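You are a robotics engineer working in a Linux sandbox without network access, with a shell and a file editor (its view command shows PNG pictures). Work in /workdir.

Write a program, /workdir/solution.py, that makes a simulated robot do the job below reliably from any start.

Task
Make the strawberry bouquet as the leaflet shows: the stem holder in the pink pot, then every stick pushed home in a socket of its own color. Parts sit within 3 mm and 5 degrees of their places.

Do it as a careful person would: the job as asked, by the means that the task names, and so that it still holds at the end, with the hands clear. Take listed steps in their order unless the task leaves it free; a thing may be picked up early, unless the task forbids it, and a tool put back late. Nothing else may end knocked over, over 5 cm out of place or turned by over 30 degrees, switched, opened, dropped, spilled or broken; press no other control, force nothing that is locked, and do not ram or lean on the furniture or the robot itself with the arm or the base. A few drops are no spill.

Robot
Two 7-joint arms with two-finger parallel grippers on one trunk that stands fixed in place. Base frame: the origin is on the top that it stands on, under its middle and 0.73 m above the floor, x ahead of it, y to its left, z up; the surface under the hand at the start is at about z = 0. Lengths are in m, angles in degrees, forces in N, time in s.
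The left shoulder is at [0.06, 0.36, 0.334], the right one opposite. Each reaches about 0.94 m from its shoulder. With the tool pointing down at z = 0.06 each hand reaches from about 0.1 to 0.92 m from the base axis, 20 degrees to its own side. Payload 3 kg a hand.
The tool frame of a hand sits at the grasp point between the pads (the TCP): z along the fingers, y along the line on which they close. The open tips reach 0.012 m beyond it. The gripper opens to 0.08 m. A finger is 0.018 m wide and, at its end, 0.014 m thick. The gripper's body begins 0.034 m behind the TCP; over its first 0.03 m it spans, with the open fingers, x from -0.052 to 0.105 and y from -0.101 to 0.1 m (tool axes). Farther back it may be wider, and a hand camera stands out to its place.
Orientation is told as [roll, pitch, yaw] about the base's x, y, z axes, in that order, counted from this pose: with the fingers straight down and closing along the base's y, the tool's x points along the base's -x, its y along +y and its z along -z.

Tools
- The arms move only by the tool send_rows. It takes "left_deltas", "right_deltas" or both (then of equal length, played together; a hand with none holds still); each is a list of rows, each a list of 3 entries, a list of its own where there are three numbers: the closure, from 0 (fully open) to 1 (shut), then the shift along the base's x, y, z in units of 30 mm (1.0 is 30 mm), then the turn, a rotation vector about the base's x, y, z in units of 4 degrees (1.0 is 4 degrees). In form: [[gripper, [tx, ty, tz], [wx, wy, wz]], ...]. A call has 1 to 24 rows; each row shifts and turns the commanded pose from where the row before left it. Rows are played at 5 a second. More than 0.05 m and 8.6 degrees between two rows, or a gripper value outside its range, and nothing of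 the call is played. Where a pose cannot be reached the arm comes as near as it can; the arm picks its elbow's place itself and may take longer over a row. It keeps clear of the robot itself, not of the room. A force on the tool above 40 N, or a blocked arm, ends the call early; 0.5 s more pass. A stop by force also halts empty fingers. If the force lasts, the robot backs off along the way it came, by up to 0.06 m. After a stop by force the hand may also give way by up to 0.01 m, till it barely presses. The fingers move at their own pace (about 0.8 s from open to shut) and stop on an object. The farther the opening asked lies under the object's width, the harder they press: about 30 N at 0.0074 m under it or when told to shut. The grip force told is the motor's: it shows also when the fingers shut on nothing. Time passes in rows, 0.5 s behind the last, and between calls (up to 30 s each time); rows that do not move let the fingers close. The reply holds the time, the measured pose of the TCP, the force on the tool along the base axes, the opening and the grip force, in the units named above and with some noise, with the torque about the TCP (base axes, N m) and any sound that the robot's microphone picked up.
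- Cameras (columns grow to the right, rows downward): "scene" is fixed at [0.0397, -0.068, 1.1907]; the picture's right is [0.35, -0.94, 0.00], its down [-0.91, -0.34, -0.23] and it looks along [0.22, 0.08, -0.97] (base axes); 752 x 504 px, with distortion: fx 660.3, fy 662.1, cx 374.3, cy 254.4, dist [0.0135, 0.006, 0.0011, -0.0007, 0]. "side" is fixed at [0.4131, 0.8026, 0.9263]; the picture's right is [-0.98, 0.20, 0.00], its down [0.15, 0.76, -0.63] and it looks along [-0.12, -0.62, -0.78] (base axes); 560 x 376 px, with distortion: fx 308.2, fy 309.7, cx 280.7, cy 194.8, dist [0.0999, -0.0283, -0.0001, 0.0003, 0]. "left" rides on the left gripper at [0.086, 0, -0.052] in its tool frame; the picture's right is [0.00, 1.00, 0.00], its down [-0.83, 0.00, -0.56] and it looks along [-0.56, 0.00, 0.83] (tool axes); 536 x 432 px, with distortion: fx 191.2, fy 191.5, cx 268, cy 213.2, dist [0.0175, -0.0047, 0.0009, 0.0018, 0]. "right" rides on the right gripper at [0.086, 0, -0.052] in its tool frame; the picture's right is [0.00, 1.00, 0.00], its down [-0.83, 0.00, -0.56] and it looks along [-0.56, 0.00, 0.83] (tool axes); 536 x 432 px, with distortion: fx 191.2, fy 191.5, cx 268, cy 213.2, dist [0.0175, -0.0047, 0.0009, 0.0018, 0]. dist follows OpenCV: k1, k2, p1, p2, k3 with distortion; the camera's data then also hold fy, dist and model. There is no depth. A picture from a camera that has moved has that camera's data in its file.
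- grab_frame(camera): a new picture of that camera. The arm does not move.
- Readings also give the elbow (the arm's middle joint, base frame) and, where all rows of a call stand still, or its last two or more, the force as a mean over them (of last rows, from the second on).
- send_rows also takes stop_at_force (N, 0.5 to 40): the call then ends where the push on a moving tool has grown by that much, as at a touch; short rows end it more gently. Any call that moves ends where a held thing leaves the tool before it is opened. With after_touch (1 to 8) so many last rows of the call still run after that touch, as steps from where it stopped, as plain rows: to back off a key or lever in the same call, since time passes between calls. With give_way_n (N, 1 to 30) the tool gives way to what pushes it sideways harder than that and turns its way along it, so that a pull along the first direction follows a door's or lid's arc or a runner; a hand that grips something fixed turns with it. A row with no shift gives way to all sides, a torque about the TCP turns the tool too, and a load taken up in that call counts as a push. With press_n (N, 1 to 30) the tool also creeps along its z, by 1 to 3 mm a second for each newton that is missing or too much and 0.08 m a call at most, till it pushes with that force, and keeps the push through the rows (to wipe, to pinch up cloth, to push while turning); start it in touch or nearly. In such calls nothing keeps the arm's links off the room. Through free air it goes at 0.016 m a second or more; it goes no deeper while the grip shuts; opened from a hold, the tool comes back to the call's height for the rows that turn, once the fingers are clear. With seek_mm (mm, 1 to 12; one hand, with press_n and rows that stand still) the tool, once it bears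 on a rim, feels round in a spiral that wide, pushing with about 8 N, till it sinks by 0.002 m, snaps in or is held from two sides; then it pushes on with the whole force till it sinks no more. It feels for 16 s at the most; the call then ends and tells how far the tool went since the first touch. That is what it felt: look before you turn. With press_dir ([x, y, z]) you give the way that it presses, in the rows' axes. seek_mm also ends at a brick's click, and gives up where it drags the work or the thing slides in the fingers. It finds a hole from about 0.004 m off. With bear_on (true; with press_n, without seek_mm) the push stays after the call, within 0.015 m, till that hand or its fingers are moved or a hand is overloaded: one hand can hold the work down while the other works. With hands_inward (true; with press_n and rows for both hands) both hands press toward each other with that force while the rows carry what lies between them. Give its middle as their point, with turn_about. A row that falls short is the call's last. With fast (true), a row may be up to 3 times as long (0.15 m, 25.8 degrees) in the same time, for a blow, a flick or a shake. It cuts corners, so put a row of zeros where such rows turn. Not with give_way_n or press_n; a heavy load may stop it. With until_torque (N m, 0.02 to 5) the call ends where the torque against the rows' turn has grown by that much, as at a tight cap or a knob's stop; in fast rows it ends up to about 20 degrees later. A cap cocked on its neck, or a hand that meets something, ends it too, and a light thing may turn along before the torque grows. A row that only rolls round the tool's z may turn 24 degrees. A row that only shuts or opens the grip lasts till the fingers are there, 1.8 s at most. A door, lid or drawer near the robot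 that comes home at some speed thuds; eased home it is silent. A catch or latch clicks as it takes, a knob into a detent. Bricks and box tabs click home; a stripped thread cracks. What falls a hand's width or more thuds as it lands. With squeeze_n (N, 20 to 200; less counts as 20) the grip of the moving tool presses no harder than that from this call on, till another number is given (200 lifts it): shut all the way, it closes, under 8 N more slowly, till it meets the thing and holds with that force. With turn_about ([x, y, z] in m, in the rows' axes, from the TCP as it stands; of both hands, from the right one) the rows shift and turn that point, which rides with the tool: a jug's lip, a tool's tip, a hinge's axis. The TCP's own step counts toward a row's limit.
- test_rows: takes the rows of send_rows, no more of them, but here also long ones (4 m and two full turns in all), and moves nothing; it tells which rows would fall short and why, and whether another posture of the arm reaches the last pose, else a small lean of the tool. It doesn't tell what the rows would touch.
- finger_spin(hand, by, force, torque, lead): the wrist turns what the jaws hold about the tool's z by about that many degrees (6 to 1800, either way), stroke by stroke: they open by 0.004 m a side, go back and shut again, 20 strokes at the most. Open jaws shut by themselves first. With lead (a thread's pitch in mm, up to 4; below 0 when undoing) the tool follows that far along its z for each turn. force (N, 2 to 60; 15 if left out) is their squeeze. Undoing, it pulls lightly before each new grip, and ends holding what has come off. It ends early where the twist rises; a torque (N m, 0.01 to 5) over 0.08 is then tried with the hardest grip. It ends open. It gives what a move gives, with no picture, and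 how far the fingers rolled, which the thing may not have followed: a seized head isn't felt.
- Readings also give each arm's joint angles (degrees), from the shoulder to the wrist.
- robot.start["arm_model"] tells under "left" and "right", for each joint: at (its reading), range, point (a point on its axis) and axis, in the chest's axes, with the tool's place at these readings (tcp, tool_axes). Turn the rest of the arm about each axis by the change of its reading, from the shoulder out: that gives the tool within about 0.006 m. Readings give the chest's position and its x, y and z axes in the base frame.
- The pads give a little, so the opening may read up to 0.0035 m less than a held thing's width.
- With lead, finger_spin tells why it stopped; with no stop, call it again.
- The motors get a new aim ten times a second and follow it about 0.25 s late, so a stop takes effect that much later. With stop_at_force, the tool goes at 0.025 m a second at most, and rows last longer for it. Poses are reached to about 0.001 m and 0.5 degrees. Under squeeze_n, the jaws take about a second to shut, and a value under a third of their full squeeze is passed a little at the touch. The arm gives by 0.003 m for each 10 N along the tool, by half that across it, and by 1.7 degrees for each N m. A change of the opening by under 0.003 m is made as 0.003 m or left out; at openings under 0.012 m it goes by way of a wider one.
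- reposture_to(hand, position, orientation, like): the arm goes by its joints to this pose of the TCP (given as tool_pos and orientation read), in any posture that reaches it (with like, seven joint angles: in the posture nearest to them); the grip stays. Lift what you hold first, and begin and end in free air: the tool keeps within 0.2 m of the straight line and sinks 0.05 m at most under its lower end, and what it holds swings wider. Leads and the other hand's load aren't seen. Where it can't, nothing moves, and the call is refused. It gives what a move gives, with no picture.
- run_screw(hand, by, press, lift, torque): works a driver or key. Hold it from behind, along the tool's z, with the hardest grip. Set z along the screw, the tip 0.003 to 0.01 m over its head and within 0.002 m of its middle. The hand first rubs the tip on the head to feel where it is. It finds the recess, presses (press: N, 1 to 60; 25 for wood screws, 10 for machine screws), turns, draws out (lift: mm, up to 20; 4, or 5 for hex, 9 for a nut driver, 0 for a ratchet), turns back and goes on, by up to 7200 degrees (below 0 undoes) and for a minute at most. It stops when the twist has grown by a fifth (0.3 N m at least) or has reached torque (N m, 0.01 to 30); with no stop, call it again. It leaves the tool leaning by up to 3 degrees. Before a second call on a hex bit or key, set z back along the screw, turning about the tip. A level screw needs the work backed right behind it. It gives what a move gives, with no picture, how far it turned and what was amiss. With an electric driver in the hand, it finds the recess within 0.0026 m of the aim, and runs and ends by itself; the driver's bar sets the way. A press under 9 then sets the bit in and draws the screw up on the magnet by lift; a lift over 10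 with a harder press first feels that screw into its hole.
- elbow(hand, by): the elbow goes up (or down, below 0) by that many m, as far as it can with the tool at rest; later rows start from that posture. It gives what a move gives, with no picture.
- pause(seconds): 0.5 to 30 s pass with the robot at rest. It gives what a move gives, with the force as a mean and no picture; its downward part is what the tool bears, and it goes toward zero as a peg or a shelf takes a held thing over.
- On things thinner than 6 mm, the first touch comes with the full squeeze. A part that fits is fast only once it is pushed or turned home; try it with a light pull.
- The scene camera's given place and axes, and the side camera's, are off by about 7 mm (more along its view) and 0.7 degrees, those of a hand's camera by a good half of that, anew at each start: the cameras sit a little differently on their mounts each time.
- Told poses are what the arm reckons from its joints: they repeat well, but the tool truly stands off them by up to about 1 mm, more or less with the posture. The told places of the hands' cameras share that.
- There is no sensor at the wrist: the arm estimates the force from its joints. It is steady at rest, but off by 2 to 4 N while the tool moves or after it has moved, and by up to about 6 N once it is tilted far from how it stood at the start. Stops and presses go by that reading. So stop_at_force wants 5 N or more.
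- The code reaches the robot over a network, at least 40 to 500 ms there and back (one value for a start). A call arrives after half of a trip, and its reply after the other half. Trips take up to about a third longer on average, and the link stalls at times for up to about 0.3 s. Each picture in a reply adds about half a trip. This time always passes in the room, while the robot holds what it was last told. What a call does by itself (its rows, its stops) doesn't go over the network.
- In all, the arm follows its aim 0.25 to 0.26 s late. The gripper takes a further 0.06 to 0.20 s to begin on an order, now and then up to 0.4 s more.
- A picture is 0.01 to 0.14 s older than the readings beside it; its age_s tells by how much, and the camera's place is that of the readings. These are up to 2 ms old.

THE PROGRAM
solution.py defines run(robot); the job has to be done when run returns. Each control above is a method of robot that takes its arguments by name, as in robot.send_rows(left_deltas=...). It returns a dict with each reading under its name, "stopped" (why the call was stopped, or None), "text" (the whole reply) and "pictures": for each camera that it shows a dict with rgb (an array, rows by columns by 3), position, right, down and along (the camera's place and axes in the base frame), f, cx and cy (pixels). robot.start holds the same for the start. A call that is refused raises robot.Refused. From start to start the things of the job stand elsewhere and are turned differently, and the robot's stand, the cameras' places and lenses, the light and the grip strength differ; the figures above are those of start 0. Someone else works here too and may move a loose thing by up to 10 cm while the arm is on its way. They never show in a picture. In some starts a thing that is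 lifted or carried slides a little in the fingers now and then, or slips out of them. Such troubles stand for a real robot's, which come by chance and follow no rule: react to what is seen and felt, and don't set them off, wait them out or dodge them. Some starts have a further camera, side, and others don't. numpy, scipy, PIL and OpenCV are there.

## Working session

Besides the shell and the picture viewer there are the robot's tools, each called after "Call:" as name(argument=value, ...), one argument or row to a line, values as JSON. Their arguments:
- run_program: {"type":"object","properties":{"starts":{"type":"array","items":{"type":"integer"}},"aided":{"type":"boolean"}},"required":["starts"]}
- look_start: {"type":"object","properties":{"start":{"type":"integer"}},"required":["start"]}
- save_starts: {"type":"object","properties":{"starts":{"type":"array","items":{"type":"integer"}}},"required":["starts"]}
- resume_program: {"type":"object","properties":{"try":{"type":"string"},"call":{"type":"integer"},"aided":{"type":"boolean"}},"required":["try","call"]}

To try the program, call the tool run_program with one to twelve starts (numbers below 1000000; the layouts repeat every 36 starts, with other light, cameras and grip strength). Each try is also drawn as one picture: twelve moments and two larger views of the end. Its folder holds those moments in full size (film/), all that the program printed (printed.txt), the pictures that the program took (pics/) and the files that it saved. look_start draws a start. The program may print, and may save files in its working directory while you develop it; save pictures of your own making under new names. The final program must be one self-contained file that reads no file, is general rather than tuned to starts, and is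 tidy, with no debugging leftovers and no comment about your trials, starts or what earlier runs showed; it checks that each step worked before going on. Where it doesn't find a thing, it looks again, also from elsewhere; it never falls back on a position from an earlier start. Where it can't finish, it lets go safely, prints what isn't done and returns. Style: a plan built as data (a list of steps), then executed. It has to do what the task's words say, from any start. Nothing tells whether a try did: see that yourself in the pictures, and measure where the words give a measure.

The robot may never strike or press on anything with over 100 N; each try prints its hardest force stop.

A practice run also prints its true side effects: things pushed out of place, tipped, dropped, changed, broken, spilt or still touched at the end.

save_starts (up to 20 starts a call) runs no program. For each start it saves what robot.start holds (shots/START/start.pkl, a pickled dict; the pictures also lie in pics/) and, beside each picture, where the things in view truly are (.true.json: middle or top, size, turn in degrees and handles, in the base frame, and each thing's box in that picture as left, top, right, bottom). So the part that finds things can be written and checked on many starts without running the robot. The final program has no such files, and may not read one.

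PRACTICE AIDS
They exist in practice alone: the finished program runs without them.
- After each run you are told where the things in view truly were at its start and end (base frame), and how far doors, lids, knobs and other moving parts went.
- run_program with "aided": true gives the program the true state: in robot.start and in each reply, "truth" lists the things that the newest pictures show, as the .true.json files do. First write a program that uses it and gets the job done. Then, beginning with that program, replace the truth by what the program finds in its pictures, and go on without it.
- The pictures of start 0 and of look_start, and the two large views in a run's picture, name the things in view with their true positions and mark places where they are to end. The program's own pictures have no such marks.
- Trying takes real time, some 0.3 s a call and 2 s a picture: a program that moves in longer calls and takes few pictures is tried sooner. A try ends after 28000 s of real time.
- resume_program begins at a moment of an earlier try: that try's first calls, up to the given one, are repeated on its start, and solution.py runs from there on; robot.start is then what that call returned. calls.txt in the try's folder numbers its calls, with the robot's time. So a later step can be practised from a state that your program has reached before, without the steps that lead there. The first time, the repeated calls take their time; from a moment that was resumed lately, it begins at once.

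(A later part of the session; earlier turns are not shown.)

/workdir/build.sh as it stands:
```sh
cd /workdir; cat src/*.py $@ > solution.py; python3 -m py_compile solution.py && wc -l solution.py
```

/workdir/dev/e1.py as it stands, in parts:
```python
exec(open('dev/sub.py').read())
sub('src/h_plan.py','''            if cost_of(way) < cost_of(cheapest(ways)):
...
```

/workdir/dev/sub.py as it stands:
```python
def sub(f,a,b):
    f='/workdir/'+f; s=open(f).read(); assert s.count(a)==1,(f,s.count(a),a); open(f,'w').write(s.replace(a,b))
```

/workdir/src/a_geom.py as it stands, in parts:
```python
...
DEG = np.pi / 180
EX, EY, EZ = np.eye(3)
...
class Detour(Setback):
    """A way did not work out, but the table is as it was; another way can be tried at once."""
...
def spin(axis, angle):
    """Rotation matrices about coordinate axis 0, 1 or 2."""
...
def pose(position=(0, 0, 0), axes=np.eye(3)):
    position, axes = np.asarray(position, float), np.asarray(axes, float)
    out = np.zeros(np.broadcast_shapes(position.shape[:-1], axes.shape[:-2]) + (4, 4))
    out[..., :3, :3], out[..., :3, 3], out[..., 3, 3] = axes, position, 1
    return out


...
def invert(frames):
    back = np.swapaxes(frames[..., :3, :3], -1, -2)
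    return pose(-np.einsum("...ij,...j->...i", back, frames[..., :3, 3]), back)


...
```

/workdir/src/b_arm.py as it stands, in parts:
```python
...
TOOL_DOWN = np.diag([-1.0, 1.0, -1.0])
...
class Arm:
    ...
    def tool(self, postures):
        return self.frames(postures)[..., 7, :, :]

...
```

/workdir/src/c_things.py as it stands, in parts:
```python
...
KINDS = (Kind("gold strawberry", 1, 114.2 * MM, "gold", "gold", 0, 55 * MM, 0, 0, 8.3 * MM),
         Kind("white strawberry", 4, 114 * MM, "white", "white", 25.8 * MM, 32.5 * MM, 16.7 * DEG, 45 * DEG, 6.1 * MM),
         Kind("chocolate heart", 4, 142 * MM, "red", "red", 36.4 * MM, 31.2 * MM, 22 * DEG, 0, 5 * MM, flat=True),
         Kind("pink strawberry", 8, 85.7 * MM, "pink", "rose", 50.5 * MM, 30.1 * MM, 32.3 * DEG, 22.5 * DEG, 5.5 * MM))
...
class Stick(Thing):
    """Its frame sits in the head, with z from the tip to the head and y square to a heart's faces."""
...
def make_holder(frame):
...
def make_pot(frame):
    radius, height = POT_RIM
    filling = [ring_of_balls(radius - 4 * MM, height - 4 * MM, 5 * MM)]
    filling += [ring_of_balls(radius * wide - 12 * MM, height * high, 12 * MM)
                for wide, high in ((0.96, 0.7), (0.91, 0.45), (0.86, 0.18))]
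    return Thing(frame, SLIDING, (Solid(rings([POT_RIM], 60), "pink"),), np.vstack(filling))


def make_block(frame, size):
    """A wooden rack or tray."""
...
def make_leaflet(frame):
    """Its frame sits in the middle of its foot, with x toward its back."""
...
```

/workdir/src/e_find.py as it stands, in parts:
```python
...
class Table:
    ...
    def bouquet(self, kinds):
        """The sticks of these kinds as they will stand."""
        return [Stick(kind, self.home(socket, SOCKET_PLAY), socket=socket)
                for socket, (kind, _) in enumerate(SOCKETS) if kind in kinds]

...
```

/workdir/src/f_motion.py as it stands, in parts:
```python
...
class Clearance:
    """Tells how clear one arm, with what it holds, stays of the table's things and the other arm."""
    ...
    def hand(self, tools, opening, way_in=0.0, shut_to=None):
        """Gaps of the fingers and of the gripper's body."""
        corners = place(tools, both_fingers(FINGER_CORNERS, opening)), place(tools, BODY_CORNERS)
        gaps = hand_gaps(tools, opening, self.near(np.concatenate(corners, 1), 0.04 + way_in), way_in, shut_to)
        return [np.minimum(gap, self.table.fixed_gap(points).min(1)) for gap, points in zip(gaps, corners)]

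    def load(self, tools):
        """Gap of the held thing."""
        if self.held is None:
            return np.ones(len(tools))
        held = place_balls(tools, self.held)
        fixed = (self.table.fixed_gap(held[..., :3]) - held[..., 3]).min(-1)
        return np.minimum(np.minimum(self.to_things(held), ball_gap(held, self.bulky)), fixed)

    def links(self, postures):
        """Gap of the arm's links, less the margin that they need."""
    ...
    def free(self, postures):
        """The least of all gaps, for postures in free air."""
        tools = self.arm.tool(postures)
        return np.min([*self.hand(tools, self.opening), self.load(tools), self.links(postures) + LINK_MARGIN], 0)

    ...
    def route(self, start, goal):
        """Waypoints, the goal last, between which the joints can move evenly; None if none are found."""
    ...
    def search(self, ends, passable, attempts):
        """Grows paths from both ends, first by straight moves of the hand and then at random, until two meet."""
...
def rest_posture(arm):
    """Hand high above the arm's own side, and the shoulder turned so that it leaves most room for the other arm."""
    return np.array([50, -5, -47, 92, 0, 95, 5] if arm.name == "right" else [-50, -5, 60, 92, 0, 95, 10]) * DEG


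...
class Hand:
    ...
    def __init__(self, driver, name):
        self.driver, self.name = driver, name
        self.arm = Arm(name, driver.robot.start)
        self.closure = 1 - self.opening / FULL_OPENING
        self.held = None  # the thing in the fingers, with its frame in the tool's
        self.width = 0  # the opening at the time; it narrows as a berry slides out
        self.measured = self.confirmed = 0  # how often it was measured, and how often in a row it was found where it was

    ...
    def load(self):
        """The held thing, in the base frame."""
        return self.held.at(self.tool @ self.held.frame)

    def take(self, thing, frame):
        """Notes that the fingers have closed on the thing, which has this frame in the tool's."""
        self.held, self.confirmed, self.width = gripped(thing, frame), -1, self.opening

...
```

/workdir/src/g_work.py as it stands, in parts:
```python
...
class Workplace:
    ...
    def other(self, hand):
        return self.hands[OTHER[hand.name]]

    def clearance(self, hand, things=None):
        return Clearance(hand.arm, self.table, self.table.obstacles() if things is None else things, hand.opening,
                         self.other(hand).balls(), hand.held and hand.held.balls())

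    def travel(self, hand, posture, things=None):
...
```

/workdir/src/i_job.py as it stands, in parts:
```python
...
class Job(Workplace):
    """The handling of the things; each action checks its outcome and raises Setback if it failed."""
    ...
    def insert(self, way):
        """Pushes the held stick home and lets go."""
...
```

View /workdir/runs/051_start6323/film.png

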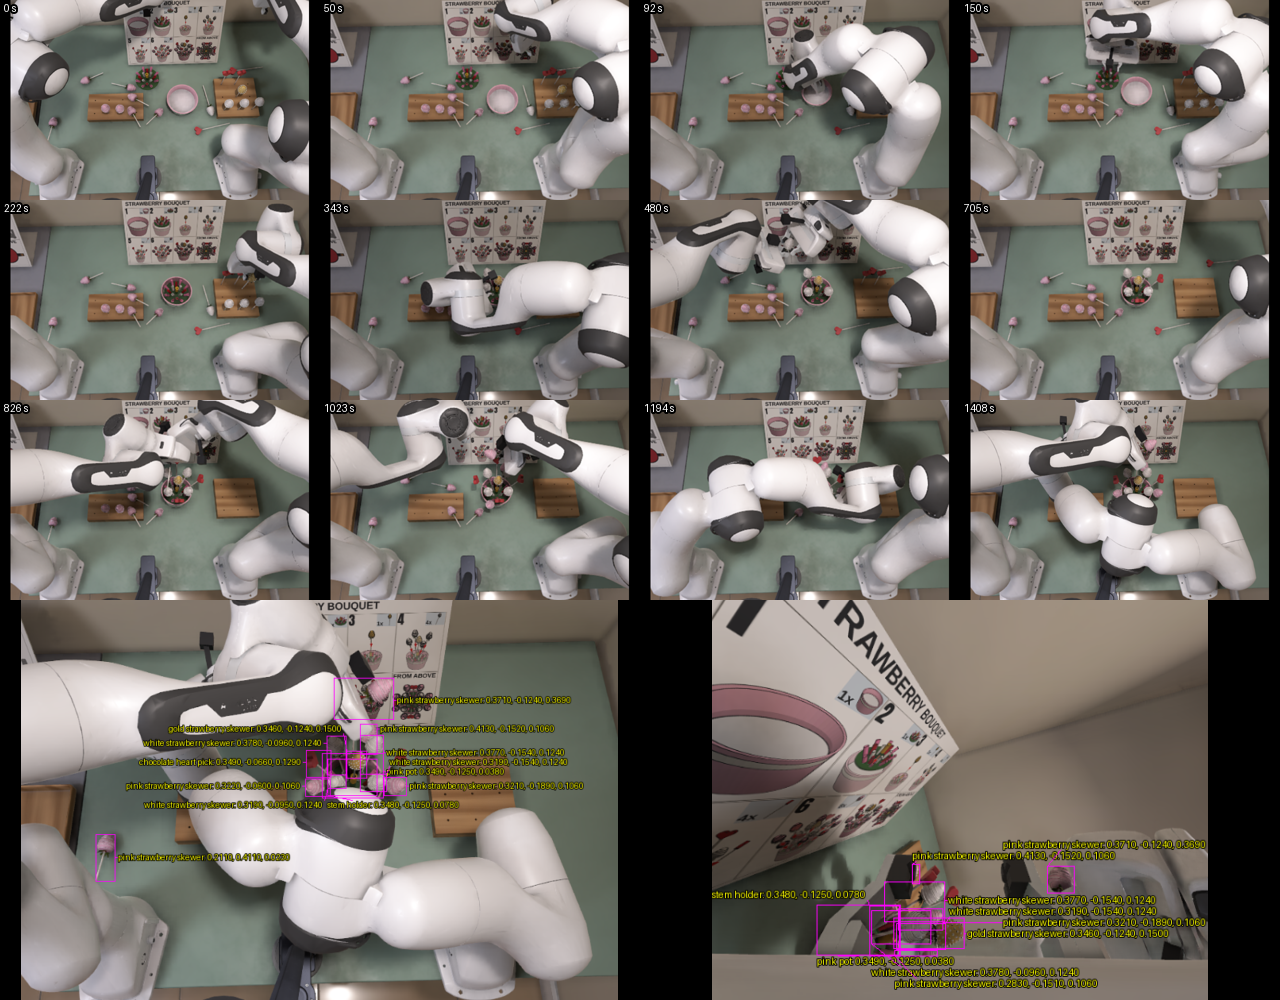

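```bash
cd /workdir; uniq -c runs/051_start6323/printed.txt | cut -c1-120; tail -30 runs/051_start6323/calls.txt; ls runs/051_start6323/pics | sort -n | tail -8; sed -n 76,205p src/g_work.py; sed -n '/^class Clearance/,/^class Hand/p' src/f_motion.py
```

```text
      2 Another way is needed: the stick has slid in the fingers.
      1 Setback: the right hand did not get hold.
      2 Another way is needed: the stick has slid in the fingers.
      4 Another way is needed: the stick has turned in the fingers.
      1 Another way is needed: the stick is not where it was between the hands.
      1 Another way is needed: the stick has slid in the fingers.
      1 Another way is needed: the stick has turned in the fingers.
      1 Another way is needed: the stick cannot be made out between the hands.
     73 Another way is needed: the right hand has no clear way.
     43 Setback: the right hand has no clear way.
      1 Not done: the last look over the bouquet.
      1 Not done: 3 of the sockets for a pink strawberry are empty.
674 1333.0 s send_rows
675 1335.5 s send_rows
676 1336.8 s send_rows
677 1340.7 s send_rows
678 1341.2 s grab_frame
679 1343.5 s reposture_to
680 1346.9 s reposture_to
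681 1349.4 s reposture_to
682 1351.7 s reposture_to
683 1353.4 s send_rows
684 1353.8 s grab_frame
685 1357.9 s send_rows
686 1359.4 s send_rows
687 1364.8 s send_rows
688 1368.6 s reposture_to
689 1371.9 s reposture_to
690 1374.0 s send_rows
691 1377.3 s reposture_to
692 1377.7 s grab_frame
693 1382.0 s reposture_to
694 1384.2 s reposture_to
695 1388.0 s reposture_to
696 1389.8 s reposture_to
697 1392.1 s reposture_to
698 1394.5 s reposture_to
699 1396.0 s reposture_to
700 1396.4 s grab_frame
701 1400.8 s reposture_to
702 1403.5 s reposture_to
703 1406.3 s reposture_to
741_right.json
741_right.png
747_left.json
747_left.png
755_right.json
755_right.png
764_right.json
764_right.png
                         self.other(hand).balls(), hand.held and hand.held.balls())

    def travel(self, hand, posture, things=None):
        if hand.arm.apart(hand.posture, posture) < 8 * MM:
            return
        route = self.clearance(hand, things).route(hand.posture, posture)
        if route is None:
            raise Detour(f"the {hand.name} hand has no clear way")
        for waypoint in route:
            stopped = hand.swing(waypoint)
            if stopped:
                self.knocks += "force" in stopped
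                raise held_up(hand, stopped)

    def park(self, hand, things=None):
        self.travel(hand, rest_posture(hand.arm), things)

    def go_to_any(self, hand, tools, costs, things=None):
        """Goes to the cheapest of the tool poses that is in free air and can be reached.  Tells if there was one."""
        clear = self.clearance(hand, things)
        roomy = np.nonzero(np.min([*clear.hand(tools, hand.opening), clear.load(tools)], 0) > 12 * MM)[0]
        index, postures, strain = clear.postures_for(tools[roomy], hand.posture, 10 * DEG, 1)
        for posture in postures[np.argsort(0.5 * strain + costs[roomy[index]])[:12:4]]:
            with suppress(Detour):
                self.travel(hand, posture, things)
                return True
        return False

    def look(self, hand, without=None):
        """A picture from the hand's camera, less its own gripper; its place is reckoned from the tool's."""
        view = View(self.robot.grab_frame(camera=hand.name)["pictures"][hand.name], self.cameras[hand.name])
        view.told = hand.tool @ CAMERA_MOUNT
        view.hide_gripper(hand.tool, hand.opening)
        loads = [some.load.balls() for some in self.hands.values() if some.held and some is not without]
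        view.bodies = np.vstack([POLE, self.other(hand).arm.balls(self.other(hand).posture, self.other(hand).opening),
                                 hand.balls()[:len(FOOT_BALLS) + 12], *loads])
        return view

    def look_from(self, hand, spot, target, yaw, things):
        """A picture from the nearest viewpoint that can be reached, or None."""
        toward_middle = -np.sign(spot[1])
        changes = grid([0, -0.04, 0.04], np.array([0, 0.05, 0.1]) * toward_middle, [0, 0.03, 0.06, 0.1, 0.15, 0.2],
                       np.array([0, -25, 25, -55, 55, -90, 90]) * DEG)
        tools = aimed_cameras(spot + changes[:, :3], target, yaw + changes[:, 3])
        if not self.go_to_any(hand, tools, 15 * norm(changes[:, :3]) + 0.5 * np.abs(changes[:, 3]), things):
            return None
        view = self.look(hand)
        view.paint_balls(view.open, view.bodies, MM)
        return view

    def survey(self):
        """Looks over the whole table, from places that differ a little each time, and models it anew."""
        things, views = np.vstack([self.table.obstacles(), self.table.unseen()]), []
        for hand in sorted(self.hands.values(), key=lambda hand: hand.held is not None):
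            self.park(hand)
        missing = 0 < len(self.table.sticks) < len(SOCKETS) - any(hand.held for hand in self.hands.values())
        for hand in self.hands.values():
            stations = np.array(OUTPOSTS[hand.name] * missing + STATIONS[hand.name])
            for x, y, yaw in stations + RANDOM.uniform(-1, 1, stations.shape) * [0.02, 0.02, 20]:
                target = self.table.middle + [x, y, 0]
                views.append(self.look_from(hand, target + EZ * SURVEY_HEIGHT, target, yaw * DEG, things))
            self.park(hand, things)
        in_hand = [hand.held for hand in self.hands.values() if hand.held]
        self.table = read_table(list(filter(None, views)), in_hand, self.table)

    def shown(self, thing, view, twin=None):
        """The picture, less the parts where the robot or other things hide this one."""
        return view.clear_for(twin or thing, np.vstack([self.table.obstacles(thing), view.bodies]))

    def stands(self, stick, view):
        """Fits a stick that was just pushed home to the picture, and tells if it leans no more than its socket allows."""
        view, upright = self.shown(stick, view), stick.axis
        fit([stick], [view], (7, 4, 2.5, 1.5))
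        return evidence(stick, view) > SEEN and angle_between(stick.axis, upright) < 6 * DEG

    def spot(self, thing, view, guesses=(), play=None, needed=SEEN):
        """A twin of the thing where the picture shows it, near its frame or the guessed ones; or None.

        An arm's told pose is off by a little, differently in each posture, so a hand is steered by
        where its own camera shows a thing from close by.
        """
        play = play or (([3, 3, 2.5], [2, 2, 4]) if thing.kind else ([3, 3, 1], [0.2, 0.2, 2]))
        trials = [thing.at(frame).loosened(leeway(*play)) for frame in list(guesses) or [thing.frame]]
        best, borne_out = best_fit([(trial, self.shown(thing, view, trial)) for trial in trials], (7, 4, 2.5, 1.5))
        return best if borne_out > needed else None

    def spot_in_pot(self, view):
        """The seated holder as the picture shows it, going by the pot's rim, which the sticks hide least."""
        pot, holder = self.table.pot, self.table.holder
        seen = self.spot(pot, view, needed=0.2)
        if seen is None or norm(seen.position - pot.position) > 8 * MM:
            raise Setback("the pot is not where it was seen")
        shift = self.spot(pot, view, play=(1, 0.2), needed=-1).position - pot.position
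        return self.spot(holder, view, [shifted(holder.frame, shift)], (0.5, [0.2, 0.2, 1.2]), needed=-1)

    def refit_hold(self, hand, view, reaches, guesses=()):
        """The held thing fitted to the picture, and the picture with its place told in the tool's frame."""
        view = view.relative_to(hand.tool)
        return best_fit([(hand.held.at(frame), view) for frame in list(guesses) or [hand.held.frame]], reaches)[0], view

    def measure_hold(self, hand):
        """Finds out where the held stick's tip is, by looking at it before bare table.  Tells if it was seen."""
        hand.measured += 1
        if hand.measured == 3 or hand.opening < hand.width - 0.8 * MM:
            self.find_load(hand)  # the hand's own camera hardly shows how far out in the fingers the head sits
            self.park(self.other(hand))
        things = np.vstack([self.table.obstacles(), POLE, *(some.arm.foot for some in self.hands.values())])
        clear = Clearance(None, self.table, things, 0, things[:0])
        for attempt in range(4):
            scale = RANDOM.uniform(min(attempt / 3, 0.6), 1, (600, 1))
            shifts, turns = (RANDOM.normal(0, size, (600, 3)) * scale for size in (0.1, 0.5))
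            tools = pose(hand.tool[:3, 3] + shifts, Rotation.from_rotvec(turns).as_matrix() @ hand.tool[:3, :3])
            eyes = place(tools, CAMERA_MOUNT[None, :3, 3])
            ground = backdrop(eyes, place(tools, np.linspace(hand.held.position, hand.held.tip, 4)[1:]))
            room = clear.to_points(np.linspace(0.7 * eyes + 0.3 * ground, ground, 16, axis=2))
            bare = ((unit(ground - eyes)[:, -1, 2] < -0.55) & (room[:, -1] > 0.025) & self.table.inside(ground[:, -1], 0.1)
                    & (ground[:, -1, 0] > 0.15) & (tools[:, 2, 3] < 0.55))
            costs = 10 * norm(shifts) + 2 * norm(turns) - 20 * room.sum(1)
            if bare.any() and self.go_to_any(hand, tools[bare], costs[bare]):
                view = self.look(hand)
                view.shaded = True
                trial, view = self.refit_hold(hand, view, (10, 6, 3, 2, 1.5), jostled(hand.held.frame))
                if evidence(trial, view) > SEEN and coloured(trial, view) > 0.45 and shows_tip(view, trial):
                    hand.confirmed = hand.confirmed + 1 if norm(trial.tip - hand.held.tip) < 2.5 * MM else 0
                    hand.held.frame = trial.frame
                    return True
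        return False

    def look_across(self, hand):
        """The other hand's picture of the plane in which the held stick can swing, or None."""
class Clearance:
    """Tells how clear one arm, with what it holds, stays of the table's things and the other arm."""

    def __init__(self, arm, table, things, opening, other_arm, held=None):
        self.arm, self.table, self.opening, self.held = arm, table, opening, held
        self.things = things
        self.other_arm, self.bulky = other_arm, np.vstack([POLE, other_arm])
        self.tree = cKDTree(things[:, :3])

    def near(self, points, reach):
        low, high = points.reshape(-1, 3).min(0) - reach, points.reshape(-1, 3).max(0) + reach
        things = np.vstack([self.things, self.bulky])
        return things[((things[:, :3] > low - things[:, 3:]) & (things[:, :3] < high + things[:, 3:])).all(1)]

    def to_things(self, some):
        distance, index = self.tree.query(some[..., :3], k=2, distance_upper_bound=some[..., 3].max() + 0.07)
        radius = np.append(self.things[:, 3], 0)[index]
        return np.minimum((distance - radius).min(-1) - some[..., 3], 0.05).min(-1)

    def to_points(self, points):
        return self.to_things(np.concatenate([points, 0 * points[..., :1]], -1))

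    def hand(self, tools, opening, way_in=0.0, shut_to=None):
        """Gaps of the fingers and of the gripper's body."""
        corners = place(tools, both_fingers(FINGER_CORNERS, opening)), place(tools, BODY_CORNERS)
        gaps = hand_gaps(tools, opening, self.near(np.concatenate(corners, 1), 0.04 + way_in), way_in, shut_to)
        return [np.minimum(gap, self.table.fixed_gap(points).min(1)) for gap, points in zip(gaps, corners)]

    def load(self, tools):
        """Gap of the held thing."""
        if self.held is None:
            return np.ones(len(tools))
        held = place_balls(tools, self.held)
        fixed = (self.table.fixed_gap(held[..., :3]) - held[..., 3]).min(-1)
        return np.minimum(np.minimum(self.to_things(held), ball_gap(held, self.bulky)), fixed)

    def links(self, postures):
        """Gap of the arm's links, less the margin that they need."""
        frames = self.arm.frames(postures)
        links = self.arm.link_balls(frames)
        moving = links[:, LINK_OF_BALL >= 2]
        hand = place_balls(frames[:, 7], BODY_BALLS[::2] if self.held is None
                           else np.vstack([BODY_BALLS[::2], self.held[::3]]))
        trunk = np.concatenate([links[:, LINK_OF_BALL <= 1], np.tile(self.arm.foot, (len(links), 1, 1))], 1)
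        return np.min([self.to_things(moving), ball_gap(moving, self.bulky), ball_gap(hand, self.other_arm),
                       (self.table.fixed_gap(moving[..., :3]) - moving[..., 3]).min(-1),
                       ball_gap(links[:, -9:], trunk) - 7 * MM, ball_gap(hand, trunk),
                       ball_gap(hand, links[:, 9:17])], 0) - LINK_MARGIN

    def free(self, postures):
        """The least of all gaps, for postures in free air."""
        tools = self.arm.tool(postures)
        return np.min([*self.hand(tools, self.opening), self.load(tools), self.links(postures) + LINK_MARGIN], 0)

    def postures_for(self, tools, near=None, step=8 * DEG, most=3):
        """Clear postures for the tool poses, a few for each: (index of the pose, posture, cost)."""
        index, postures = self.arm.solve(tools, step)
        cost = self.arm.strain(postures)
        if near is not None:
            cost = cost + 0.05 * ((postures - near) ** 2).sum(1)
        order = np.lexsort((cost, index))
        index, postures, cost = index[order], postures[order], cost[order]
        rank = np.arange(len(index)) - np.searchsorted(index, index)
        keep = np.zeros(len(index), bool)
        for ranks in ((0, 2, 4), range(6, 16, 2), range(16, 60, 2)):
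            enough = np.bincount(index[keep], minlength=len(tools)) >= most
            tried = np.nonzero(np.isin(rank, ranks) & ~enough[index])[0]
            if len(tried):
                gap = self.links(postures[tried])
                keep[tried] = gap > 0
                cost[tried] += np.exp(-np.maximum(gap, 0) / 0.01)
        return index[keep], postures[keep], cost[keep]

    def route(self, start, goal):
        """Waypoints, the goal last, between which the joints can move evenly; None if none are found."""
        ends = np.array([start, goal])
        end_gaps = self.free(ends)

        def passable(a, b):
            coarse = np.linspace(a, b, 5)
            postures = np.linspace(b, a, int(self.arm.apart(coarse[1:], coarse[:-1]).sum() / 0.015) + 2, endpoint=False)
            for some in (postures[::5], postures):
                away = self.arm.apart(some[:, None], ends)
                needed = (end_gaps - 0.2 * np.abs(end_gaps) - MM + 6 * margin * away).min(1)
                if (self.free(some) < np.minimum(needed, margin)).any():
                    return False
            return True

        for margin, attempts in ((0.022, 120), (0.012, 300), (0.006, 500)):
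            path = [start, goal] if passable(start, goal) else self.search(ends, passable, attempts)
            if path:
                short = [0]
                while short[-1] < len(path) - 1:
                    short.append(next(j for j in range(len(path) - 1, short[-1], -1)
                                      if j == short[-1] + 1 or passable(path[short[-1]], path[j])))
                return [path[j] for j in short[1:]]
        return None

    def search(self, ends, passable, attempts):
        """Grows paths from both ends, first by straight moves of the hand and then at random, until two meet."""
        paths, outward = [[[end]] for end in ends], np.sign(self.arm.shoulder[1])
        low, high = self.arm.low + np.array([6, 6, 6, 56, 6, 6, 6]) * DEG, self.arm.high - 6 * DEG
        low[1] = LEAN_BACK
        escapes = [(side, self.arm.follow(ends[side], shifted(self.arm.tool(ends[side]), np.array(shift)), step=0.03))
                   for shift in ((0, 0, 0.06), (0, 0, 0.13), (0.06, 0, 0.1), (0.15, 0, 0.12), (0.1, 0.1 * outward, 0.1))
                   for side in (0, 1)]
        aims = [(side, trail[-1]) for side, trail in escapes if trail is not None] + [(0, rest_posture(self.arm))]
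        for attempt in range(attempts):
            if attempt < len(aims):
                side, aim = aims[attempt]
            else:
                side = attempt % 2
                aim = paths[side][RANDOM.integers(len(paths[side]))][-1]
                aim = aim + RANDOM.choice([0, 0.2]) * (rest_posture(self.arm) - aim)
                aim = np.clip(aim + RANDOM.normal(0, RANDOM.uniform(0.05, 0.4), 7), low, high)
            own, other = (sorted(some, key=lambda path: norm(path[-1] - aim))[:2] for some in (paths[side], paths[1 - side]))
            grown = next((path + [aim] for path in own if passable(path[-1], aim)), None)
            if grown:
                paths[side].append(grown)
                met = next((path for path in other if passable(aim, path[-1])), None)
                if met:
                    return (grown + met[::-1])[::1 - 2 * side]
        return None


def rest_posture(arm):
    """Hand high above the arm's own side, and the shoulder turned so that it leaves most room for the other arm."""
    return np.array([50, -5, -47, 92, 0, 95, 5] if arm.name == "right" else [-50, -5, 60, 92, 0, 95, 10]) * DEG


# ---------------------------------------------------------------------------- driving the robot

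EMPTY = 1.2 * MM  # the opening under which the fingers have nothing between them


def gripped(thing, frame):
    """A twin of the thing with this frame in the tool's; fits may turn it about the pads."""
    twin = Stick(thing.kind, frame) if thing.kind else make_holder(frame)
    twin.hinge = invert(frame) @ pose(axes=axes_from(frame[:3, 2], np.cross(EY, frame[:3, 2])))
    twin.leeway = leeway([2, 1, 2], [3, 5, 0.2 if thing.kind else 3])
    return twin


class Hand:
```

```bash
cd /workdir && sed -n 205,250p src/g_work.py; cat runs/051_start6323/pics/764_right.json | head -c 600; echo; cat > solution.py <<'E'
import pickle
def run(robot):
    s = robot.start
    print(list(s))
    print(s['text'][:900])
    pickle.dump(dict(s), open('state.pkl', 'wb'))
E
```

```text
        """The other hand's picture of the plane in which the held stick can swing, or None."""
        watcher, tool, reach = self.other(hand), hand.tool, norm(hand.held.balls()[:, :3]).max() + 0.01
        plane = place(tool, rings([(reach * share, 0) for share in (0.4, 0.7, 1)])[:, [0, 2, 1]])
        sides = unit(RANDOM.normal([0, 0, 0.3], 0.4, (800, 3)) + np.outer(RANDOM.choice([-1, 1], 800), EY))
        eyes = place(tool, sides * RANDOM.uniform(0.19, 0.26, (800, 1)))
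        marks = np.vstack([plane[:24:3], np.linspace(hand.load.position, hand.load.tip, 8)])
        sight_lines = np.linspace(eyes[:, None], marks, 10, axis=2)[:, :, :-1]
        hidden = ball_gap(balls(sight_lines, 0).reshape(-1, 9, 4), place_balls(tool, BODY_BALLS)).reshape(800, -1) < 0
        costs = (5 * (1 - np.abs(sides[:, 1])) + 6 * hidden.mean(1)
                 + 3 * (1 - before_green(self.table, eyes[:, None], marks).mean(1)))
        costs += 4 * (norm(eyes - (watcher.tool @ CAMERA_MOUNT)[:3, 3]) < 0.12)  # a second look is from elsewhere
        some = np.repeat(np.argsort(costs)[:150], 3)
        tools = aimed_cameras(eyes[some], tool[:3, 3], RANDOM.uniform(0, 2 * np.pi, len(some)))
        if not self.go_to_any(watcher, tools, costs[some], np.vstack([self.table.obstacles(), balls(plane, 0.015)])):
            return None
        return self.look(watcher, without=hand)

    def find_load(self, hand):
        """Finds the held stick, wherever it has swung or slid to between the pads.  Tells if it was seen."""
        view = self.look_across(hand)
        if view is None:
            return False
        held, tool = hand.held, hand.tool
        turns, belows, asides = grid(np.arange(0, 360, 3) * DEG, [0] if hand.on_head else span(0.022, held.kind.length, 0.005),
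                                     np.array([-8, -4, 0, 4, 8]) * MM).T
        frames = pose(axes=spin(1, turns)) @ pose(np.outer(belows, held.axis) + np.outer(asides, np.cross(EY, held.axis)),
                                                  held.frame[:3, :3])
        mask = view.open.copy()
        view.paint_balls(mask, view.bodies)
        heads = fuse([view], place(tool @ frames, held.core), View.colours, [mask])[..., SHADE[held.kind.colour]].mean(1)
        shafts = fuse([view], place(tool @ frames, np.outer(-span(*held.shaft, 5 * MM), EZ)), View.lines, [mask]).mean(1)
        votes, guesses = shafts * (1 if hand.on_head else heads), [held.frame]
        for _ in range(6):
            guesses.append(frames[np.argmax(votes)])
            votes[(norm(frames[:, :3, 3] - guesses[-1][:3, 3]) < 0.015) & (frames[:, :3, 2] @ guesses[-1][:3, 2] > 0.98)] = 0
        trials = [gripped(held, frame).at(tool @ frame) for frame in guesses]
        for trial in trials:
            trial.leeway = leeway(4, [1, 5, 10 * held.kind.flat + 0.01])
        seen, borne_out = best_fit([(trial, self.shown(held, view, trial)) for trial in trials], (7, 4, 2.5, 1.5), unseen=0.1)
        if borne_out > SEEN:
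            hand.take(held, invert(tool) @ seen.frame)
        return borne_out > SEEN

    def has_slid(self, hand, view, by_tip):
        trial, view = self.refit_hold(hand, view, (4, 2.5, 1.5))
        gain = evidence(trial, view) - evidence(hand.held, view)
{"position": [0.1542, -0.131, 0.387], "right": [-0.0981, 0.0327, -0.9947], "down": [-0.0884, 0.9952, 0.0415], "along": [0.9912, 0.092, -0.0947], "f": 191.2, "cx": 268.0, "cy": 213.2, "fy": 191.5, "dist": [0.0175, -0.0047, 0.0009, 0.0018, 0], "model": "radial", "age_s": 0.05}
```

Call:
resume_program(
  try="051_start6323",
  call=703,
  aided=true,
)

```text
start 6323: the program ran to its end; ended at 1409 s after 0 calls; force stops 0; side effects: posy pink4 is still touched; picture: runs/052_start6323/film.png
truly, at the start (base frame, m): pink pot middle [0.311, -0.148, 0.038], turned -179.0 degrees; stem holder middle [0.44, 0.002, 0.028], turned -91.0 degrees; gold strawberry skewer middle [0.329, -0.39, 0.077], turned 121.0 degrees; white strawberry skewer middle [0.27, -0.33, 0.077], turned 175.0 degrees; white strawberry skewer middle [0.27, -0.391, 0.077], turned 18.0 degrees; white strawberry skewer middle [0.272, -0.451, 0.077], turned -60.0 degrees; white strawberry skewer middle [0.32, -0.264, 0.022], turned -51.0 degrees; pink strawberry skewer middle [0.211, 0.411, 0.023], turned 90.0 degrees; pink strawberry skewer middle [0.272, 0.171, 0.063], turned -98.0 degrees; pink strawberry skewer middle [0.27, 0.112, 0.063], turned 142.0 degrees; pink strawberry skewer middle [0.246, 0.056, 0.053], turned 120.0 degrees; pink strawberry skewer middle [0.446, 0.255, 0.02], turned 27.0 degrees; pink strawberry skewer middle [0.398, 0.107, 0.023], turned -8.0 degrees; pink strawberry skewer middle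 [0.252, -0.029, 0.026], turned 30.0 degrees; pink strawberry skewer middle [0.318, 0.041, 0.053], turned 148.0 degrees; chocolate heart pick middle [0.202, -0.277, 0.006], turned -168.0 degrees
truly, at the end (base frame, m): pink pot middle [0.349, -0.125, 0.038], turned -180.0 degrees; stem holder middle [0.348, -0.125, 0.078], turned 90.0 degrees; gold strawberry skewer middle [0.345, -0.124, 0.15], turned 76.0 degrees; white strawberry skewer middle [0.378, -0.096, 0.124], turned 137.0 degrees; white strawberry skewer middle [0.318, -0.154, 0.124], turned -85.0 degrees; white strawberry skewer middle [0.319, -0.096, 0.124], turned 111.0 degrees; white strawberry skewer middle [0.377, -0.155, 0.124], turned -13.0 degrees; pink strawberry skewer middle [0.211, 0.411, 0.023], turned 90.0 degrees; pink strawberry skewer middle [0.42, -0.155, 0.113], turned 162.0 degrees; pink strawberry skewer middle [0.283, -0.098, 0.106], turned -94.0 degrees; pink strawberry skewer middle [0.32, -0.19, 0.106], turned -20.0 degrees; pink strawberry skewer middle [0.371, -0.122, 0.368], turned 170.0 degrees; pink strawberry skewer middle [0.322, -0.06, 0.106], turned 155.0 degrees; pink strawberry skewer middle [0.252, -0.029, 0.026], turned 30.0 degrees; pink strawberry skewer middle [0.283, -0.151, 0.106], turned -81.0 degrees; chocolate heart pick middle [0.348, -0.066, 0.129], turned 178.0 degrees
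['stopped', 'text', 'time_s', 'left_tool_pos', 'left_orientation', 'left_force', 'left_moment', 'left_opening', 'left_grip_force', 'left_joint angles', 'left_elbow', 'right_tool_pos', 'right_orientation', 'right_force', 'right_moment', 'right_opening', 'right_grip_force', 'right_joint angles', 'right_elbow', 'chest position', 'chest axes', 'truth', 'pictures', 'arm_model']
time_s: 1408.6
left_tool_pos: [0.3674, -0.1117, 0.3651]
left_orientation: [-14.4, -26.0, -69.2]
left_force: [2.1, 0.8, 0.9]
left_moment: [0.08, 0.42, -0.14]
left_opening: 0.0029
left_grip_force: 26.1
left_joint angles: [65.0, -7.5, -11.7, 128.8, 30.0, 41.5, -39.2]
left_elbow: [0.0921, 0.3318, 0.658]
right_tool_pos: [0.5027, 0.0485, 0.2793]
right_orientation: [90.9, 16.4, -147.7]
right_force: [-0.2, 1.7, -1.2]
right_moment: [-0.23, -0.24, 0.01]
right_opening: 0.0515
right_grip_force: 0.1
right_joint angles: [101.9, 55.4, -53.1, 92.0, -40.0, 91.5, -132.7]
right_elbow: [0.065, -0.0641, 0.4732]
chest position: [-0.0, -0.0, 0.3341]
chest axes: [[1.0, 0.0, 0.0], [0.0, 1.0, 0.0], [0.0, 0.0, 1.0]]
```

Call:
save_starts(
  starts=[6323],
)

```text
shots/6323: start.pkl, pics/000_scene.true.json, pics/000_right.true.json, pics/000_left.true.json, pics/000_side.true.json
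```

```bash
cd /workdir && bash build.sh && cat > dev/t_lock.py <<'E'
import sys, pickle, time, importlib.util, numpy as np
sp = importlib.util.spec_from_file_location('S', 'solution.py'); S = importlib.util.module_from_spec(sp); sys.modules['S'] = S; sp.loader.exec_module(S)
globals().update({k: v for k, v in vars(S).items() if not k.startswith('__')})
st0 = pickle.load(open('shots/6323/start.pkl', 'rb')); st = pickle.load(open('runs/052_start6323/state.pkl', 'rb'))
class R:
    start = st0; Refused = RuntimeError
J = Job(R()); J.readings = st
L, Rr = J.hands['left'], J.hands['right']
T = J.table
print({k: type(v).__name__ for k, v in vars(T).items()}, T.right, T.left, T.front)
E
python3 dev/t_lock.py; sed -n '/^class Table/,/^def /p' src/e_find.py; grep -n "def make_\|def leaflet\|class Stick" src/c_things.py; cat dev/t_seq.py | head -30
```

```text
2668 solution.py
{'right': 'float64', 'left': 'float64', 'front': 'float64', 'pot': 'NoneType', 'holder': 'NoneType', 'leaflet': 'NoneType', 'racks': 'list', 'sticks': 'list', 'middle': 'ndarray', 'next_door': 'list'} -0.7559999999999988 0.4840000000000012 0.744
class Table:
    """What is known of the table: the walls to its right and front, and the things on it."""

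    def __init__(self, right, left, front):
        self.right, self.left, self.front = right, left, front
        self.pot = self.holder = self.leaflet = None
        self.racks, self.sticks = [], []
        self.middle = np.array([front - 0.745, left - 0.583, 0])  # where the robot's base would stand in front of it
        # The next workplace, to the left, has a tray and a leaflet of its own.
        self.next_door = [make_block(pose([front - 0.505, left + 0.125, 0]), (0.29, 0.22)),
                          make_leaflet(pose([front - 0.228, left + 0.265, 0]))]

    def inside(self, points, margin=0.0):
        return ((points[..., 1] > self.right + margin) & (points[..., 1] < self.left - margin)
                & (points[..., 0] < self.front - margin))

    def fixed_gap(self, points):
        return np.min([points[..., 2], points[..., 1] - self.right, self.front - points[..., 0]], 0)

    def things(self, *ignored):
        every = [self.pot, self.holder, self.leaflet, *self.racks, *self.sticks, *self.next_door]
        return [thing for thing in every if thing and thing not in ignored]

    def obstacles(self, *ignored):
        return np.vstack([thing.balls() for thing in self.things(*ignored)])

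    def unseen(self):
        """A roof over the room that things may take up wherever they stand."""
        foot = self.front - 0.275
        roof = grid(span(0.22, foot - 0.05, 0.02), span(self.right + 0.1, self.left, 0.02), [0.155])
        slope = grid(span(foot, self.front - 0.09, 0.015), span(self.right + 0.2, self.left - 0.2, 0.02), [0])
        bouquet = [stick.position + rings([(0.04, 0.01), (0.08, 0.01)], 16) for stick in self.sticks if stick.socket is not None]
        return balls(np.vstack([roof, slope + np.outer(slope[:, 0] - foot, 1.5 * EZ)] + bouquet), 0.01)

    @property
    def seated(self):
        return (self.holder is not None and norm((self.holder.position - self.pot.position)[:2]) < 8 * MM
                and abs(self.holder.position[2] - HOLDER_SEAT) < 3 * MM)

    def free_sockets(self, kind):
        taken = [stick.socket for stick in self.sticks]
        return [socket for socket, (wanted, _) in enumerate(SOCKETS) if wanted is kind and socket not in taken]

    def planted(self, kind):
        return kind.count - len(self.free_sockets(kind))

    def waiting(self, kind=None):
        return [stick for stick in self.sticks if stick.socket is None and kind in (None, stick.kind)]

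    def bouquet(self, kinds):
        """The sticks of these kinds as they will stand."""
        return [Stick(kind, self.home(socket, SOCKET_PLAY), socket=socket)
                for socket, (kind, _) in enumerate(SOCKETS) if kind in kinds]

    def remove(self, thing):
        if thing is self.holder:
            self.holder = None
        else:
            self.sticks.remove(thing)

    def home(self, socket, sag=0.0):
        return home_in(self.holder, socket, sag)


def masks_without(views, things):
112:class Stick(Thing):
136:def make_holder(frame):
152:def make_pot(frame):
160:def make_block(frame, size):
171:def make_leaflet(frame):
exec(open('/workdir/dev/env.py').read())
# plays the whole plan on the fitted models, with perfect execution
def desc(w): return '%s%s%d(%.1f)'%(w.hand.name[0],'H' if w.grasp.on_head else 'S',round(w.grasp.settings[1]/DEG),w.cost)
class Dry(Job):
    def __init__(s,k):
        s.table=load_table(k); s.hands=fake_hands(k); s.shunned=[]; s.out=[]; s.route_fail=0; s.attempts=0; s.views={}
    def survey(s): pass
    def clearance(s,hand,things=None):
        o=s.other(hand); b=o.arm.balls(o.posture,o.opening)
        if o.held: b=np.vstack([b,place_balls(o.arm.tool(o.posture),o.held.balls())])
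        return Clearance(hand.arm,s.table,s.table.obstacles() if things is None else things,hand.opening,b,hand.held and hand.held.balls())
    def travel(s,hand,posture,things=None):
        if np.abs(hand.posture-posture).max()<.01: return
        r=s.clearance(hand,things).route(hand.posture,posture)
        if r is None: s.out.append('NOROUTE')
        elif len(r)>3: s.out.append('~%d'%len(r))
        hand.posture=posture
    def go(s,hand,*goals):
        t=hand.arm.follow(hand.posture,*goals)
        if t is None: s.out.append('NOFOLLOW'); i,q=hand.arm.solve(goals[-1]); hand.posture=q[np.argmin(norm(q-hand.posture))]
        else: hand.posture=t[-1]
    def take(s,w,thing):
        w.hand.held=Stick(thing.kind,invert(w.grasp.tool)) if thing.kind else make_holder(invert(w.grasp.tool)); w.hand.opening=float(w.grasp.width); w.hand.measured=0; w.hand.on_head=bool(w.grasp.on_head); s.attempts=0
    def pick(s,w):
        s.park(s.other(w.hand)); w.hand.opening=min(w.hand.opening,float(w.grasp.opening)); s.travel(w.hand,w.posture); s.go(w.hand,w.tool,*shifted(w.tool,np.array(w.exit)))
        s.take(w,w.thing); s.table.remove(w.thing); s.out.append('| '+(w.thing.kind.colour[0] if w.thing.kind else 'holder')+':'+desc(w)+'*'*(len(w.exit)>1))
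    def hand_over(s,giver,going_on):
        ws=s.planner.hand_over(giver,going_on)
        if not ws: raise Setback('no meeting')
        t=s.other(giver); s.park(t); s.travel(giver,ws[0].posture); s.travel(t,ws[1].posture); s.go(t,ws[1].tool); s.take(ws[1],giver.held); giver.held=None; giver.opening+=.014
```

```bash
cd /workdir && cat dev/env.py | head -30; cat >> dev/t_lock.py <<'E'
T.pot = make_pot(pose([.349, -.125, 0])); T.holder = make_holder(pose([.349, -.125, .05], spin(2, 0)))
T.leaflet = make_leaflet(pose([T.front - .275, 0 - .1, 0]))
T.racks = [make_block(pose([.3, .14, 0]), (.12, .24)), make_block(pose([.33, -.39, 0]), (.18, .18))]
T.sticks = T.bouquet(KINDS)
fr = invert(L.tool) @ pose([.371, -.122, .368] + np.array([0, -.01, .03]))
L.take(Stick(KINDS[-1], fr), pose(EX * .04, spin(1, np.pi / 2)))
for h in (Rr, L):
    C = J.clearance(h); q = h.posture
    print(h.name, 'free', C.free(q[None]) * 1e3, 'links', C.links(q[None]) * 1e3, 'hand', np.array(C.hand(h.tool[None], h.opening)).ravel() * 1e3, 'rest', C.free(rest_posture(h.arm)[None]) * 1e3)
    for k in range(3):
        t = time.time(); r = C.route(q, rest_posture(h.arm)); print(r and len(r), round(time.time() - t, 1))
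E
python3 dev/t_lock.py; sed -n 14,24p src/b_arm.py; grep -n "LEAN_BACK" src/*.py
```

```text
import os,sys,time,pickle,glob; sys.path.insert(0,'/workdir')
from lib0 import truth
from mont import mont
for _f in sorted(glob.glob('/workdir/src/*.py')): exec(compile(open(_f).read(),_f,'exec'))
np.set_printoptions(precision=3,suppress=True,linewidth=170)
_tb=StickSearch.take_best
def _take_best(s,guesses,needed,*a):
    hv=s.head_votes; n=len(s.table.sticks); last={}
    def rec_(g): v=hv(g); last.update(zip(g,v)); return v
    s.head_votes=rec_; _tb(s,guesses,needed,*a); del s.head_votes
    for x in s.table.sticks[n:]: x.score=last[x]*(1 if x.standing else np.sqrt(support(x,nearest_views(s.views,x.position)).prod()))
    s.table.rest=getattr(s.table,'rest',[])+[(needed,max([v for x,v in last.items() if x not in s.table.sticks and x.standing and all(norm(x.position-f.position)>.018 for f in s.table.sticks)],default=0))]
StickSearch.take_best=_take_best
def survey_views(k):
    st,out=pickle.load(open(f'/workdir/data/{k}.pkl','rb'))
    cams={h:Camera() for h in('left','right','scene','side')}; V=[]
    arms={h:Arm(h,st) for h in HANDS}
    E={h:(camera_frame(st['pictures'][h])-pose(st[h+'_tool_pos'],Rotation.from_euler('xyz',st[h+'_orientation'],degrees=True).as_matrix()@TOOL_DOWN)@CAMERA_MOUNT)[:3,3] for h in HANDS}
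    for h,p,r in out:
        v=View(p,cams[h]); v.rgb=cv2.undistort(p['rgb'],v.lens,p['dist']); v.name=h
        if h in HANDS: v.told=shifted(v.told,-E[h])
        if h in HANDS:
            v.hide_gripper(v.told@invert(CAMERA_MOUNT),r[h+'_opening'])
            for a in arms.values():
                b=a.balls(np.array(r[a.name+'_joint angles'])*DEG*a.sense,.08)
                v.paint_balls(v.open,b if a.name!=h else b[:17])
            v.paint_balls(v.open,POLE)
        V.append(v)
    return st,[v for v in V if v.name in HANDS],cams,[v for v in V if v.name not in HANDS]
def draw(v,things,scale=2,reach=2,gain=1.3):
{'right': 'float64', 'left': 'float64', 'front': 'float64', 'pot': 'NoneType', 'holder': 'NoneType', 'leaflet': 'NoneType', 'racks': 'list', 'sticks': 'list', 'middle': 'ndarray', 'next_door': 'list'} -0.7559999999999988 0.4840000000000012 0.744
right free [28.20756035] links [16.20756035] hand [40.         37.54812434] rest [40.]
None 4.0
None 4.2
None 4.2
left free [40.] links [38.] hand [40. 40.] rest [40.]
2 0.0
2 0.0
2 0.0
    [4, 0, 88, -50, 44], [4, 0, 78, 0, 52], [4, 0, 30, 0, 56],
    [5, 0, -5, 0, 54], [5, -45, 0, -15, 54], [5, -88, 0, -35, 50], [5, -88, 0, 0, 50], [5, -88, 0, 35, 48]])
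LINK_OF_BALL = LINK_BALLS[:, 0]
FOOT_BALLS = np.array([[0, 0, 20, 74], [0, 0, 85, 74], [-20, 60, 0, 44], [-20, -60, 0, 44], [-85, 0, 40, 105]]) * MM
# How much wider the robot takes the balls of the foot and of the links when it keeps the other arm off them.
BERTHS = np.concatenate([[0, 18, 0, 0, 0], np.where(LINK_OF_BALL < 2, 21, 10)]) * MM
# Boxes of the gripper in the tool frame, mirrored in y: body, collar, block, camera, stalk, wrist.
BODY_BOXES = np.array([
    [-21, 21, -103, 103, -125, -34], [-30, 30, -40, 40, -115, -70], [-53, -20, -19, 19, -87, -45],
    [74, 112, -15, 15, -86, -51], [20, 80, -6, 6, -103, -70], [-45, 45, -45, 45, -165, -111],
    [-26, 26, -95, 95, -163, -118]]) * MM
src/b_arm.py:34:LEAN_BACK = -45 * DEG  # with the upper arm farther back, the robot may pick another posture than the one asked for
src/b_arm.py:173:        leaning_back = np.exp(np.minimum((LEAN_BACK - postures[..., 1]) / (7 * DEG), 3))
src/f_motion.py:110:        low[1] = LEAN_BACK
```

```bash
cd /workdir && head -30 src/a_geom.py | grep -n import; python3 - <<'E'
exec(open('dev/sub.py').read())
sub('src/f_motion.py', '''    def route(self, start, goal):
        """Waypoints, the goal last, between which the joints can move evenly; None if none are found."""
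''', '''    def route(self, start, goal, way_back=()):
        """Waypoints, the goal last, between which the joints can move evenly; None if none are found."""
''')
sub('src/f_motion.py', "else self.search(ends, passable, attempts)", "else self.search(ends, passable, attempts, way_back)")
sub('src/f_motion.py', '''    def search(self, ends, passable, attempts):
        """Grows paths from both ends, first by straight moves of the hand and then at random, until two meet."""
''', '''    def search(self, ends, passable, attempts, way_back):
        """Grows paths from both ends until two meet: by straight moves, along the way back, and then at random."""
''')
sub('src/f_motion.py', '''        aims = [(side, trail[-1]) for side, trail in escapes if trail is not None] + [(0, rest_posture(self.arm))]
''', '''        aims = [(side, trail[-1]) for side, trail in escapes if trail is not None]
        aims += [(0, posture) for posture in (rest_posture(self.arm), *way_back)]
''')
sub('src/f_motion.py', '''        self.held = None  # the thing in the fingers, with its frame in the tool's
''', '''        self.way_back = []  # the postures by which the arm has come from its rest, the last one first
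        self.held = None  # the thing in the fingers, with its frame in the tool's
''')
sub('src/g_work.py', '''.route(hand.posture, posture)
        if route is None:
            raise Detour(f"the {hand.name} hand has no clear way")
        for waypoint in route:
''', '''.route(hand.posture, posture, hand.way_back[:40])
        if route is None:
            raise Detour(f"the {hand.name} hand has no clear way")
        for waypoint in route:
            hand.way_back.insert(0, hand.posture)
''')
sub('src/g_work.py', '''        self.travel(hand, rest_posture(hand.arm), things)
''', '''        """Takes the arm to its rest; the other arm goes first if it bars the way."""
        try:
            self.travel(hand, rest_posture(hand.arm), things)
        except Detour:
            for some in (self.other(hand), hand):
                self.travel(some, rest_posture(some.arm), things)
        hand.way_back.clear()
''')
E
grep -n "def held_up" -A6 src/*.py; grep -n "self.park(" src/*.py; bash build.sh; cat >> dev/t_lock.py <<'E'
print('after the left has parked')
st = dict(st); J.readings = st; q = rest_posture(L.arm); tool = L.arm.tool(q)
st['left_joint angles'] = (q / DEG * L.arm.sense).tolist(); st['left_tool_pos'] = tool[:3, 3].tolist(); st['left_orientation'] = Rotation.from_matrix(tool[:3, :3] @ TOOL_DOWN).as_euler('xyz', degrees=True).tolist()
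for k in range(5):
    t = time.time(); r = J.clearance(Rr).route(Rr.posture, rest_posture(Rr.arm)); print(r and len(r), round(time.time() - t, 1))
E
python3 dev/t_lock.py
```

```text
8:import copy
9:import itertools
10:from contextlib import contextmanager, suppress
11:from dataclasses import dataclass, replace
12:from functools import cache, cached_property
14:import cv2
15:import numpy as np
16:from scipy import ndimage
17:from scipy.spatial import cKDTree
18:from scipy.spatial.transform import Rotation
src/g_work.py:31:def held_up(hand, reason):
src/g_work.py-32-    """A move that the robot refused has touched nothing."""
src/g_work.py-33-    return (Detour if reason.startswith("refused") else Setback)(f"the {hand.name} hand was held up ({reason})")
src/g_work.py-34-
src/g_work.py-35-
src/g_work.py-36-def best_fit(trials, reaches, unseen=0.5):
src/g_work.py-37-    """Fits each thing to its picture.  Returns the one borne out best, the first being favoured, and its evidence."""
src/g_work.py:137:            self.park(hand)
src/g_work.py:144:            self.park(hand, things)
src/g_work.py:188:            self.park(self.other(hand))
src/i_job.py:115:        self.park(self.other(hand))
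src/i_job.py:117:            self.park(hand)
src/i_job.py:184:        self.park(taker)
src/i_job.py:209:        self.park(giver)
src/i_job.py:228:        self.park(self.other(hand))
src/i_job.py:293:        self.park(self.other(way.hand))
src/i_job.py:303:                self.park(self.other(hand))
src/i_job.py:364:        self.park(self.other(hand))
src/i_job.py:406:                    self.park(hand)
2677 solution.py
{'right': 'float64', 'left': 'float64', 'front': 'float64', 'pot': 'NoneType', 'holder': 'NoneType', 'leaflet': 'NoneType', 'racks': 'list', 'sticks': 'list', 'middle': 'ndarray', 'next_door': 'list'} -0.7559999999999988 0.4840000000000012 0.744
right free [28.20756035] links [16.20756035] hand [40.         37.54812434] rest [40.]
None 4.1
None 4.3
None 4.2
left free [40.] links [38.] hand [40. 40.] rest [40.]
2 0.0
2 0.0
2 0.0
after the left has parked
2 0.0
2 0.0
2 0.0
2 0.0
2 0.0
```

```bash
cd /workdir && python3 - <<'E'
s=open('dev/t_lock.py').read(); s=s[:s.index('for h in (Rr, L):')]
s+='''
C = J.clearance(Rr); q = Rr.posture; rest = rest_posture(Rr.arm)
t = time.time(); _s = Clearance.search
Clearance.search = lambda s, e, p, a, w: _s(s, e, p, a * 8 if a == 500 else 0, w)
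r = None
while r is None and time.time() - t < 90: r = C.route(rest, q)
print('in', r and len(r), time.time() - t)
Clearance.search = _s
if r:
    back = ([rest] + r[:-1])[::-1]
    for k in range(3):
        t = time.time(); o = C.route(q, rest, back); print('out', o and len(o), round(time.time() - t, 1))
'''
open('dev/t_lock2.py','w').write(s)
E
timeout 200 python3 dev/t_lock2.py
```

```text
{'right': 'float64', 'left': 'float64', 'front': 'float64', 'pot': 'NoneType', 'holder': 'NoneType', 'leaflet': 'NoneType', 'racks': 'list', 'sticks': 'list', 'middle': 'ndarray', 'next_door': 'list'} -0.7559999999999988 0.4840000000000012 0.744
in 5 5.3351733684539795
out 5 2.0
out 5 2.0
out 5 1.9
```

```bash
cd /workdir && bash build.sh && cp solution.py backup/final_candidate_3.py && rm -rf backup/src_ctx16 && cp -r src backup/src_ctx16; python3 -c "
import random
r=random.Random(17); out=[]
while len(out)<10:
    s=r.randrange(400,10000)
    if all(s%36!=o%36 for o in out): out.append(s)
print(out,[s%36 for s in out])"
```

```text
2677 solution.py
[8952, 7185, 5371, 6390, 5145, 3262, 9250, 4959, 2204, 841] [24, 21, 7, 18, 33, 22, 34, 27, 8, 13]
```

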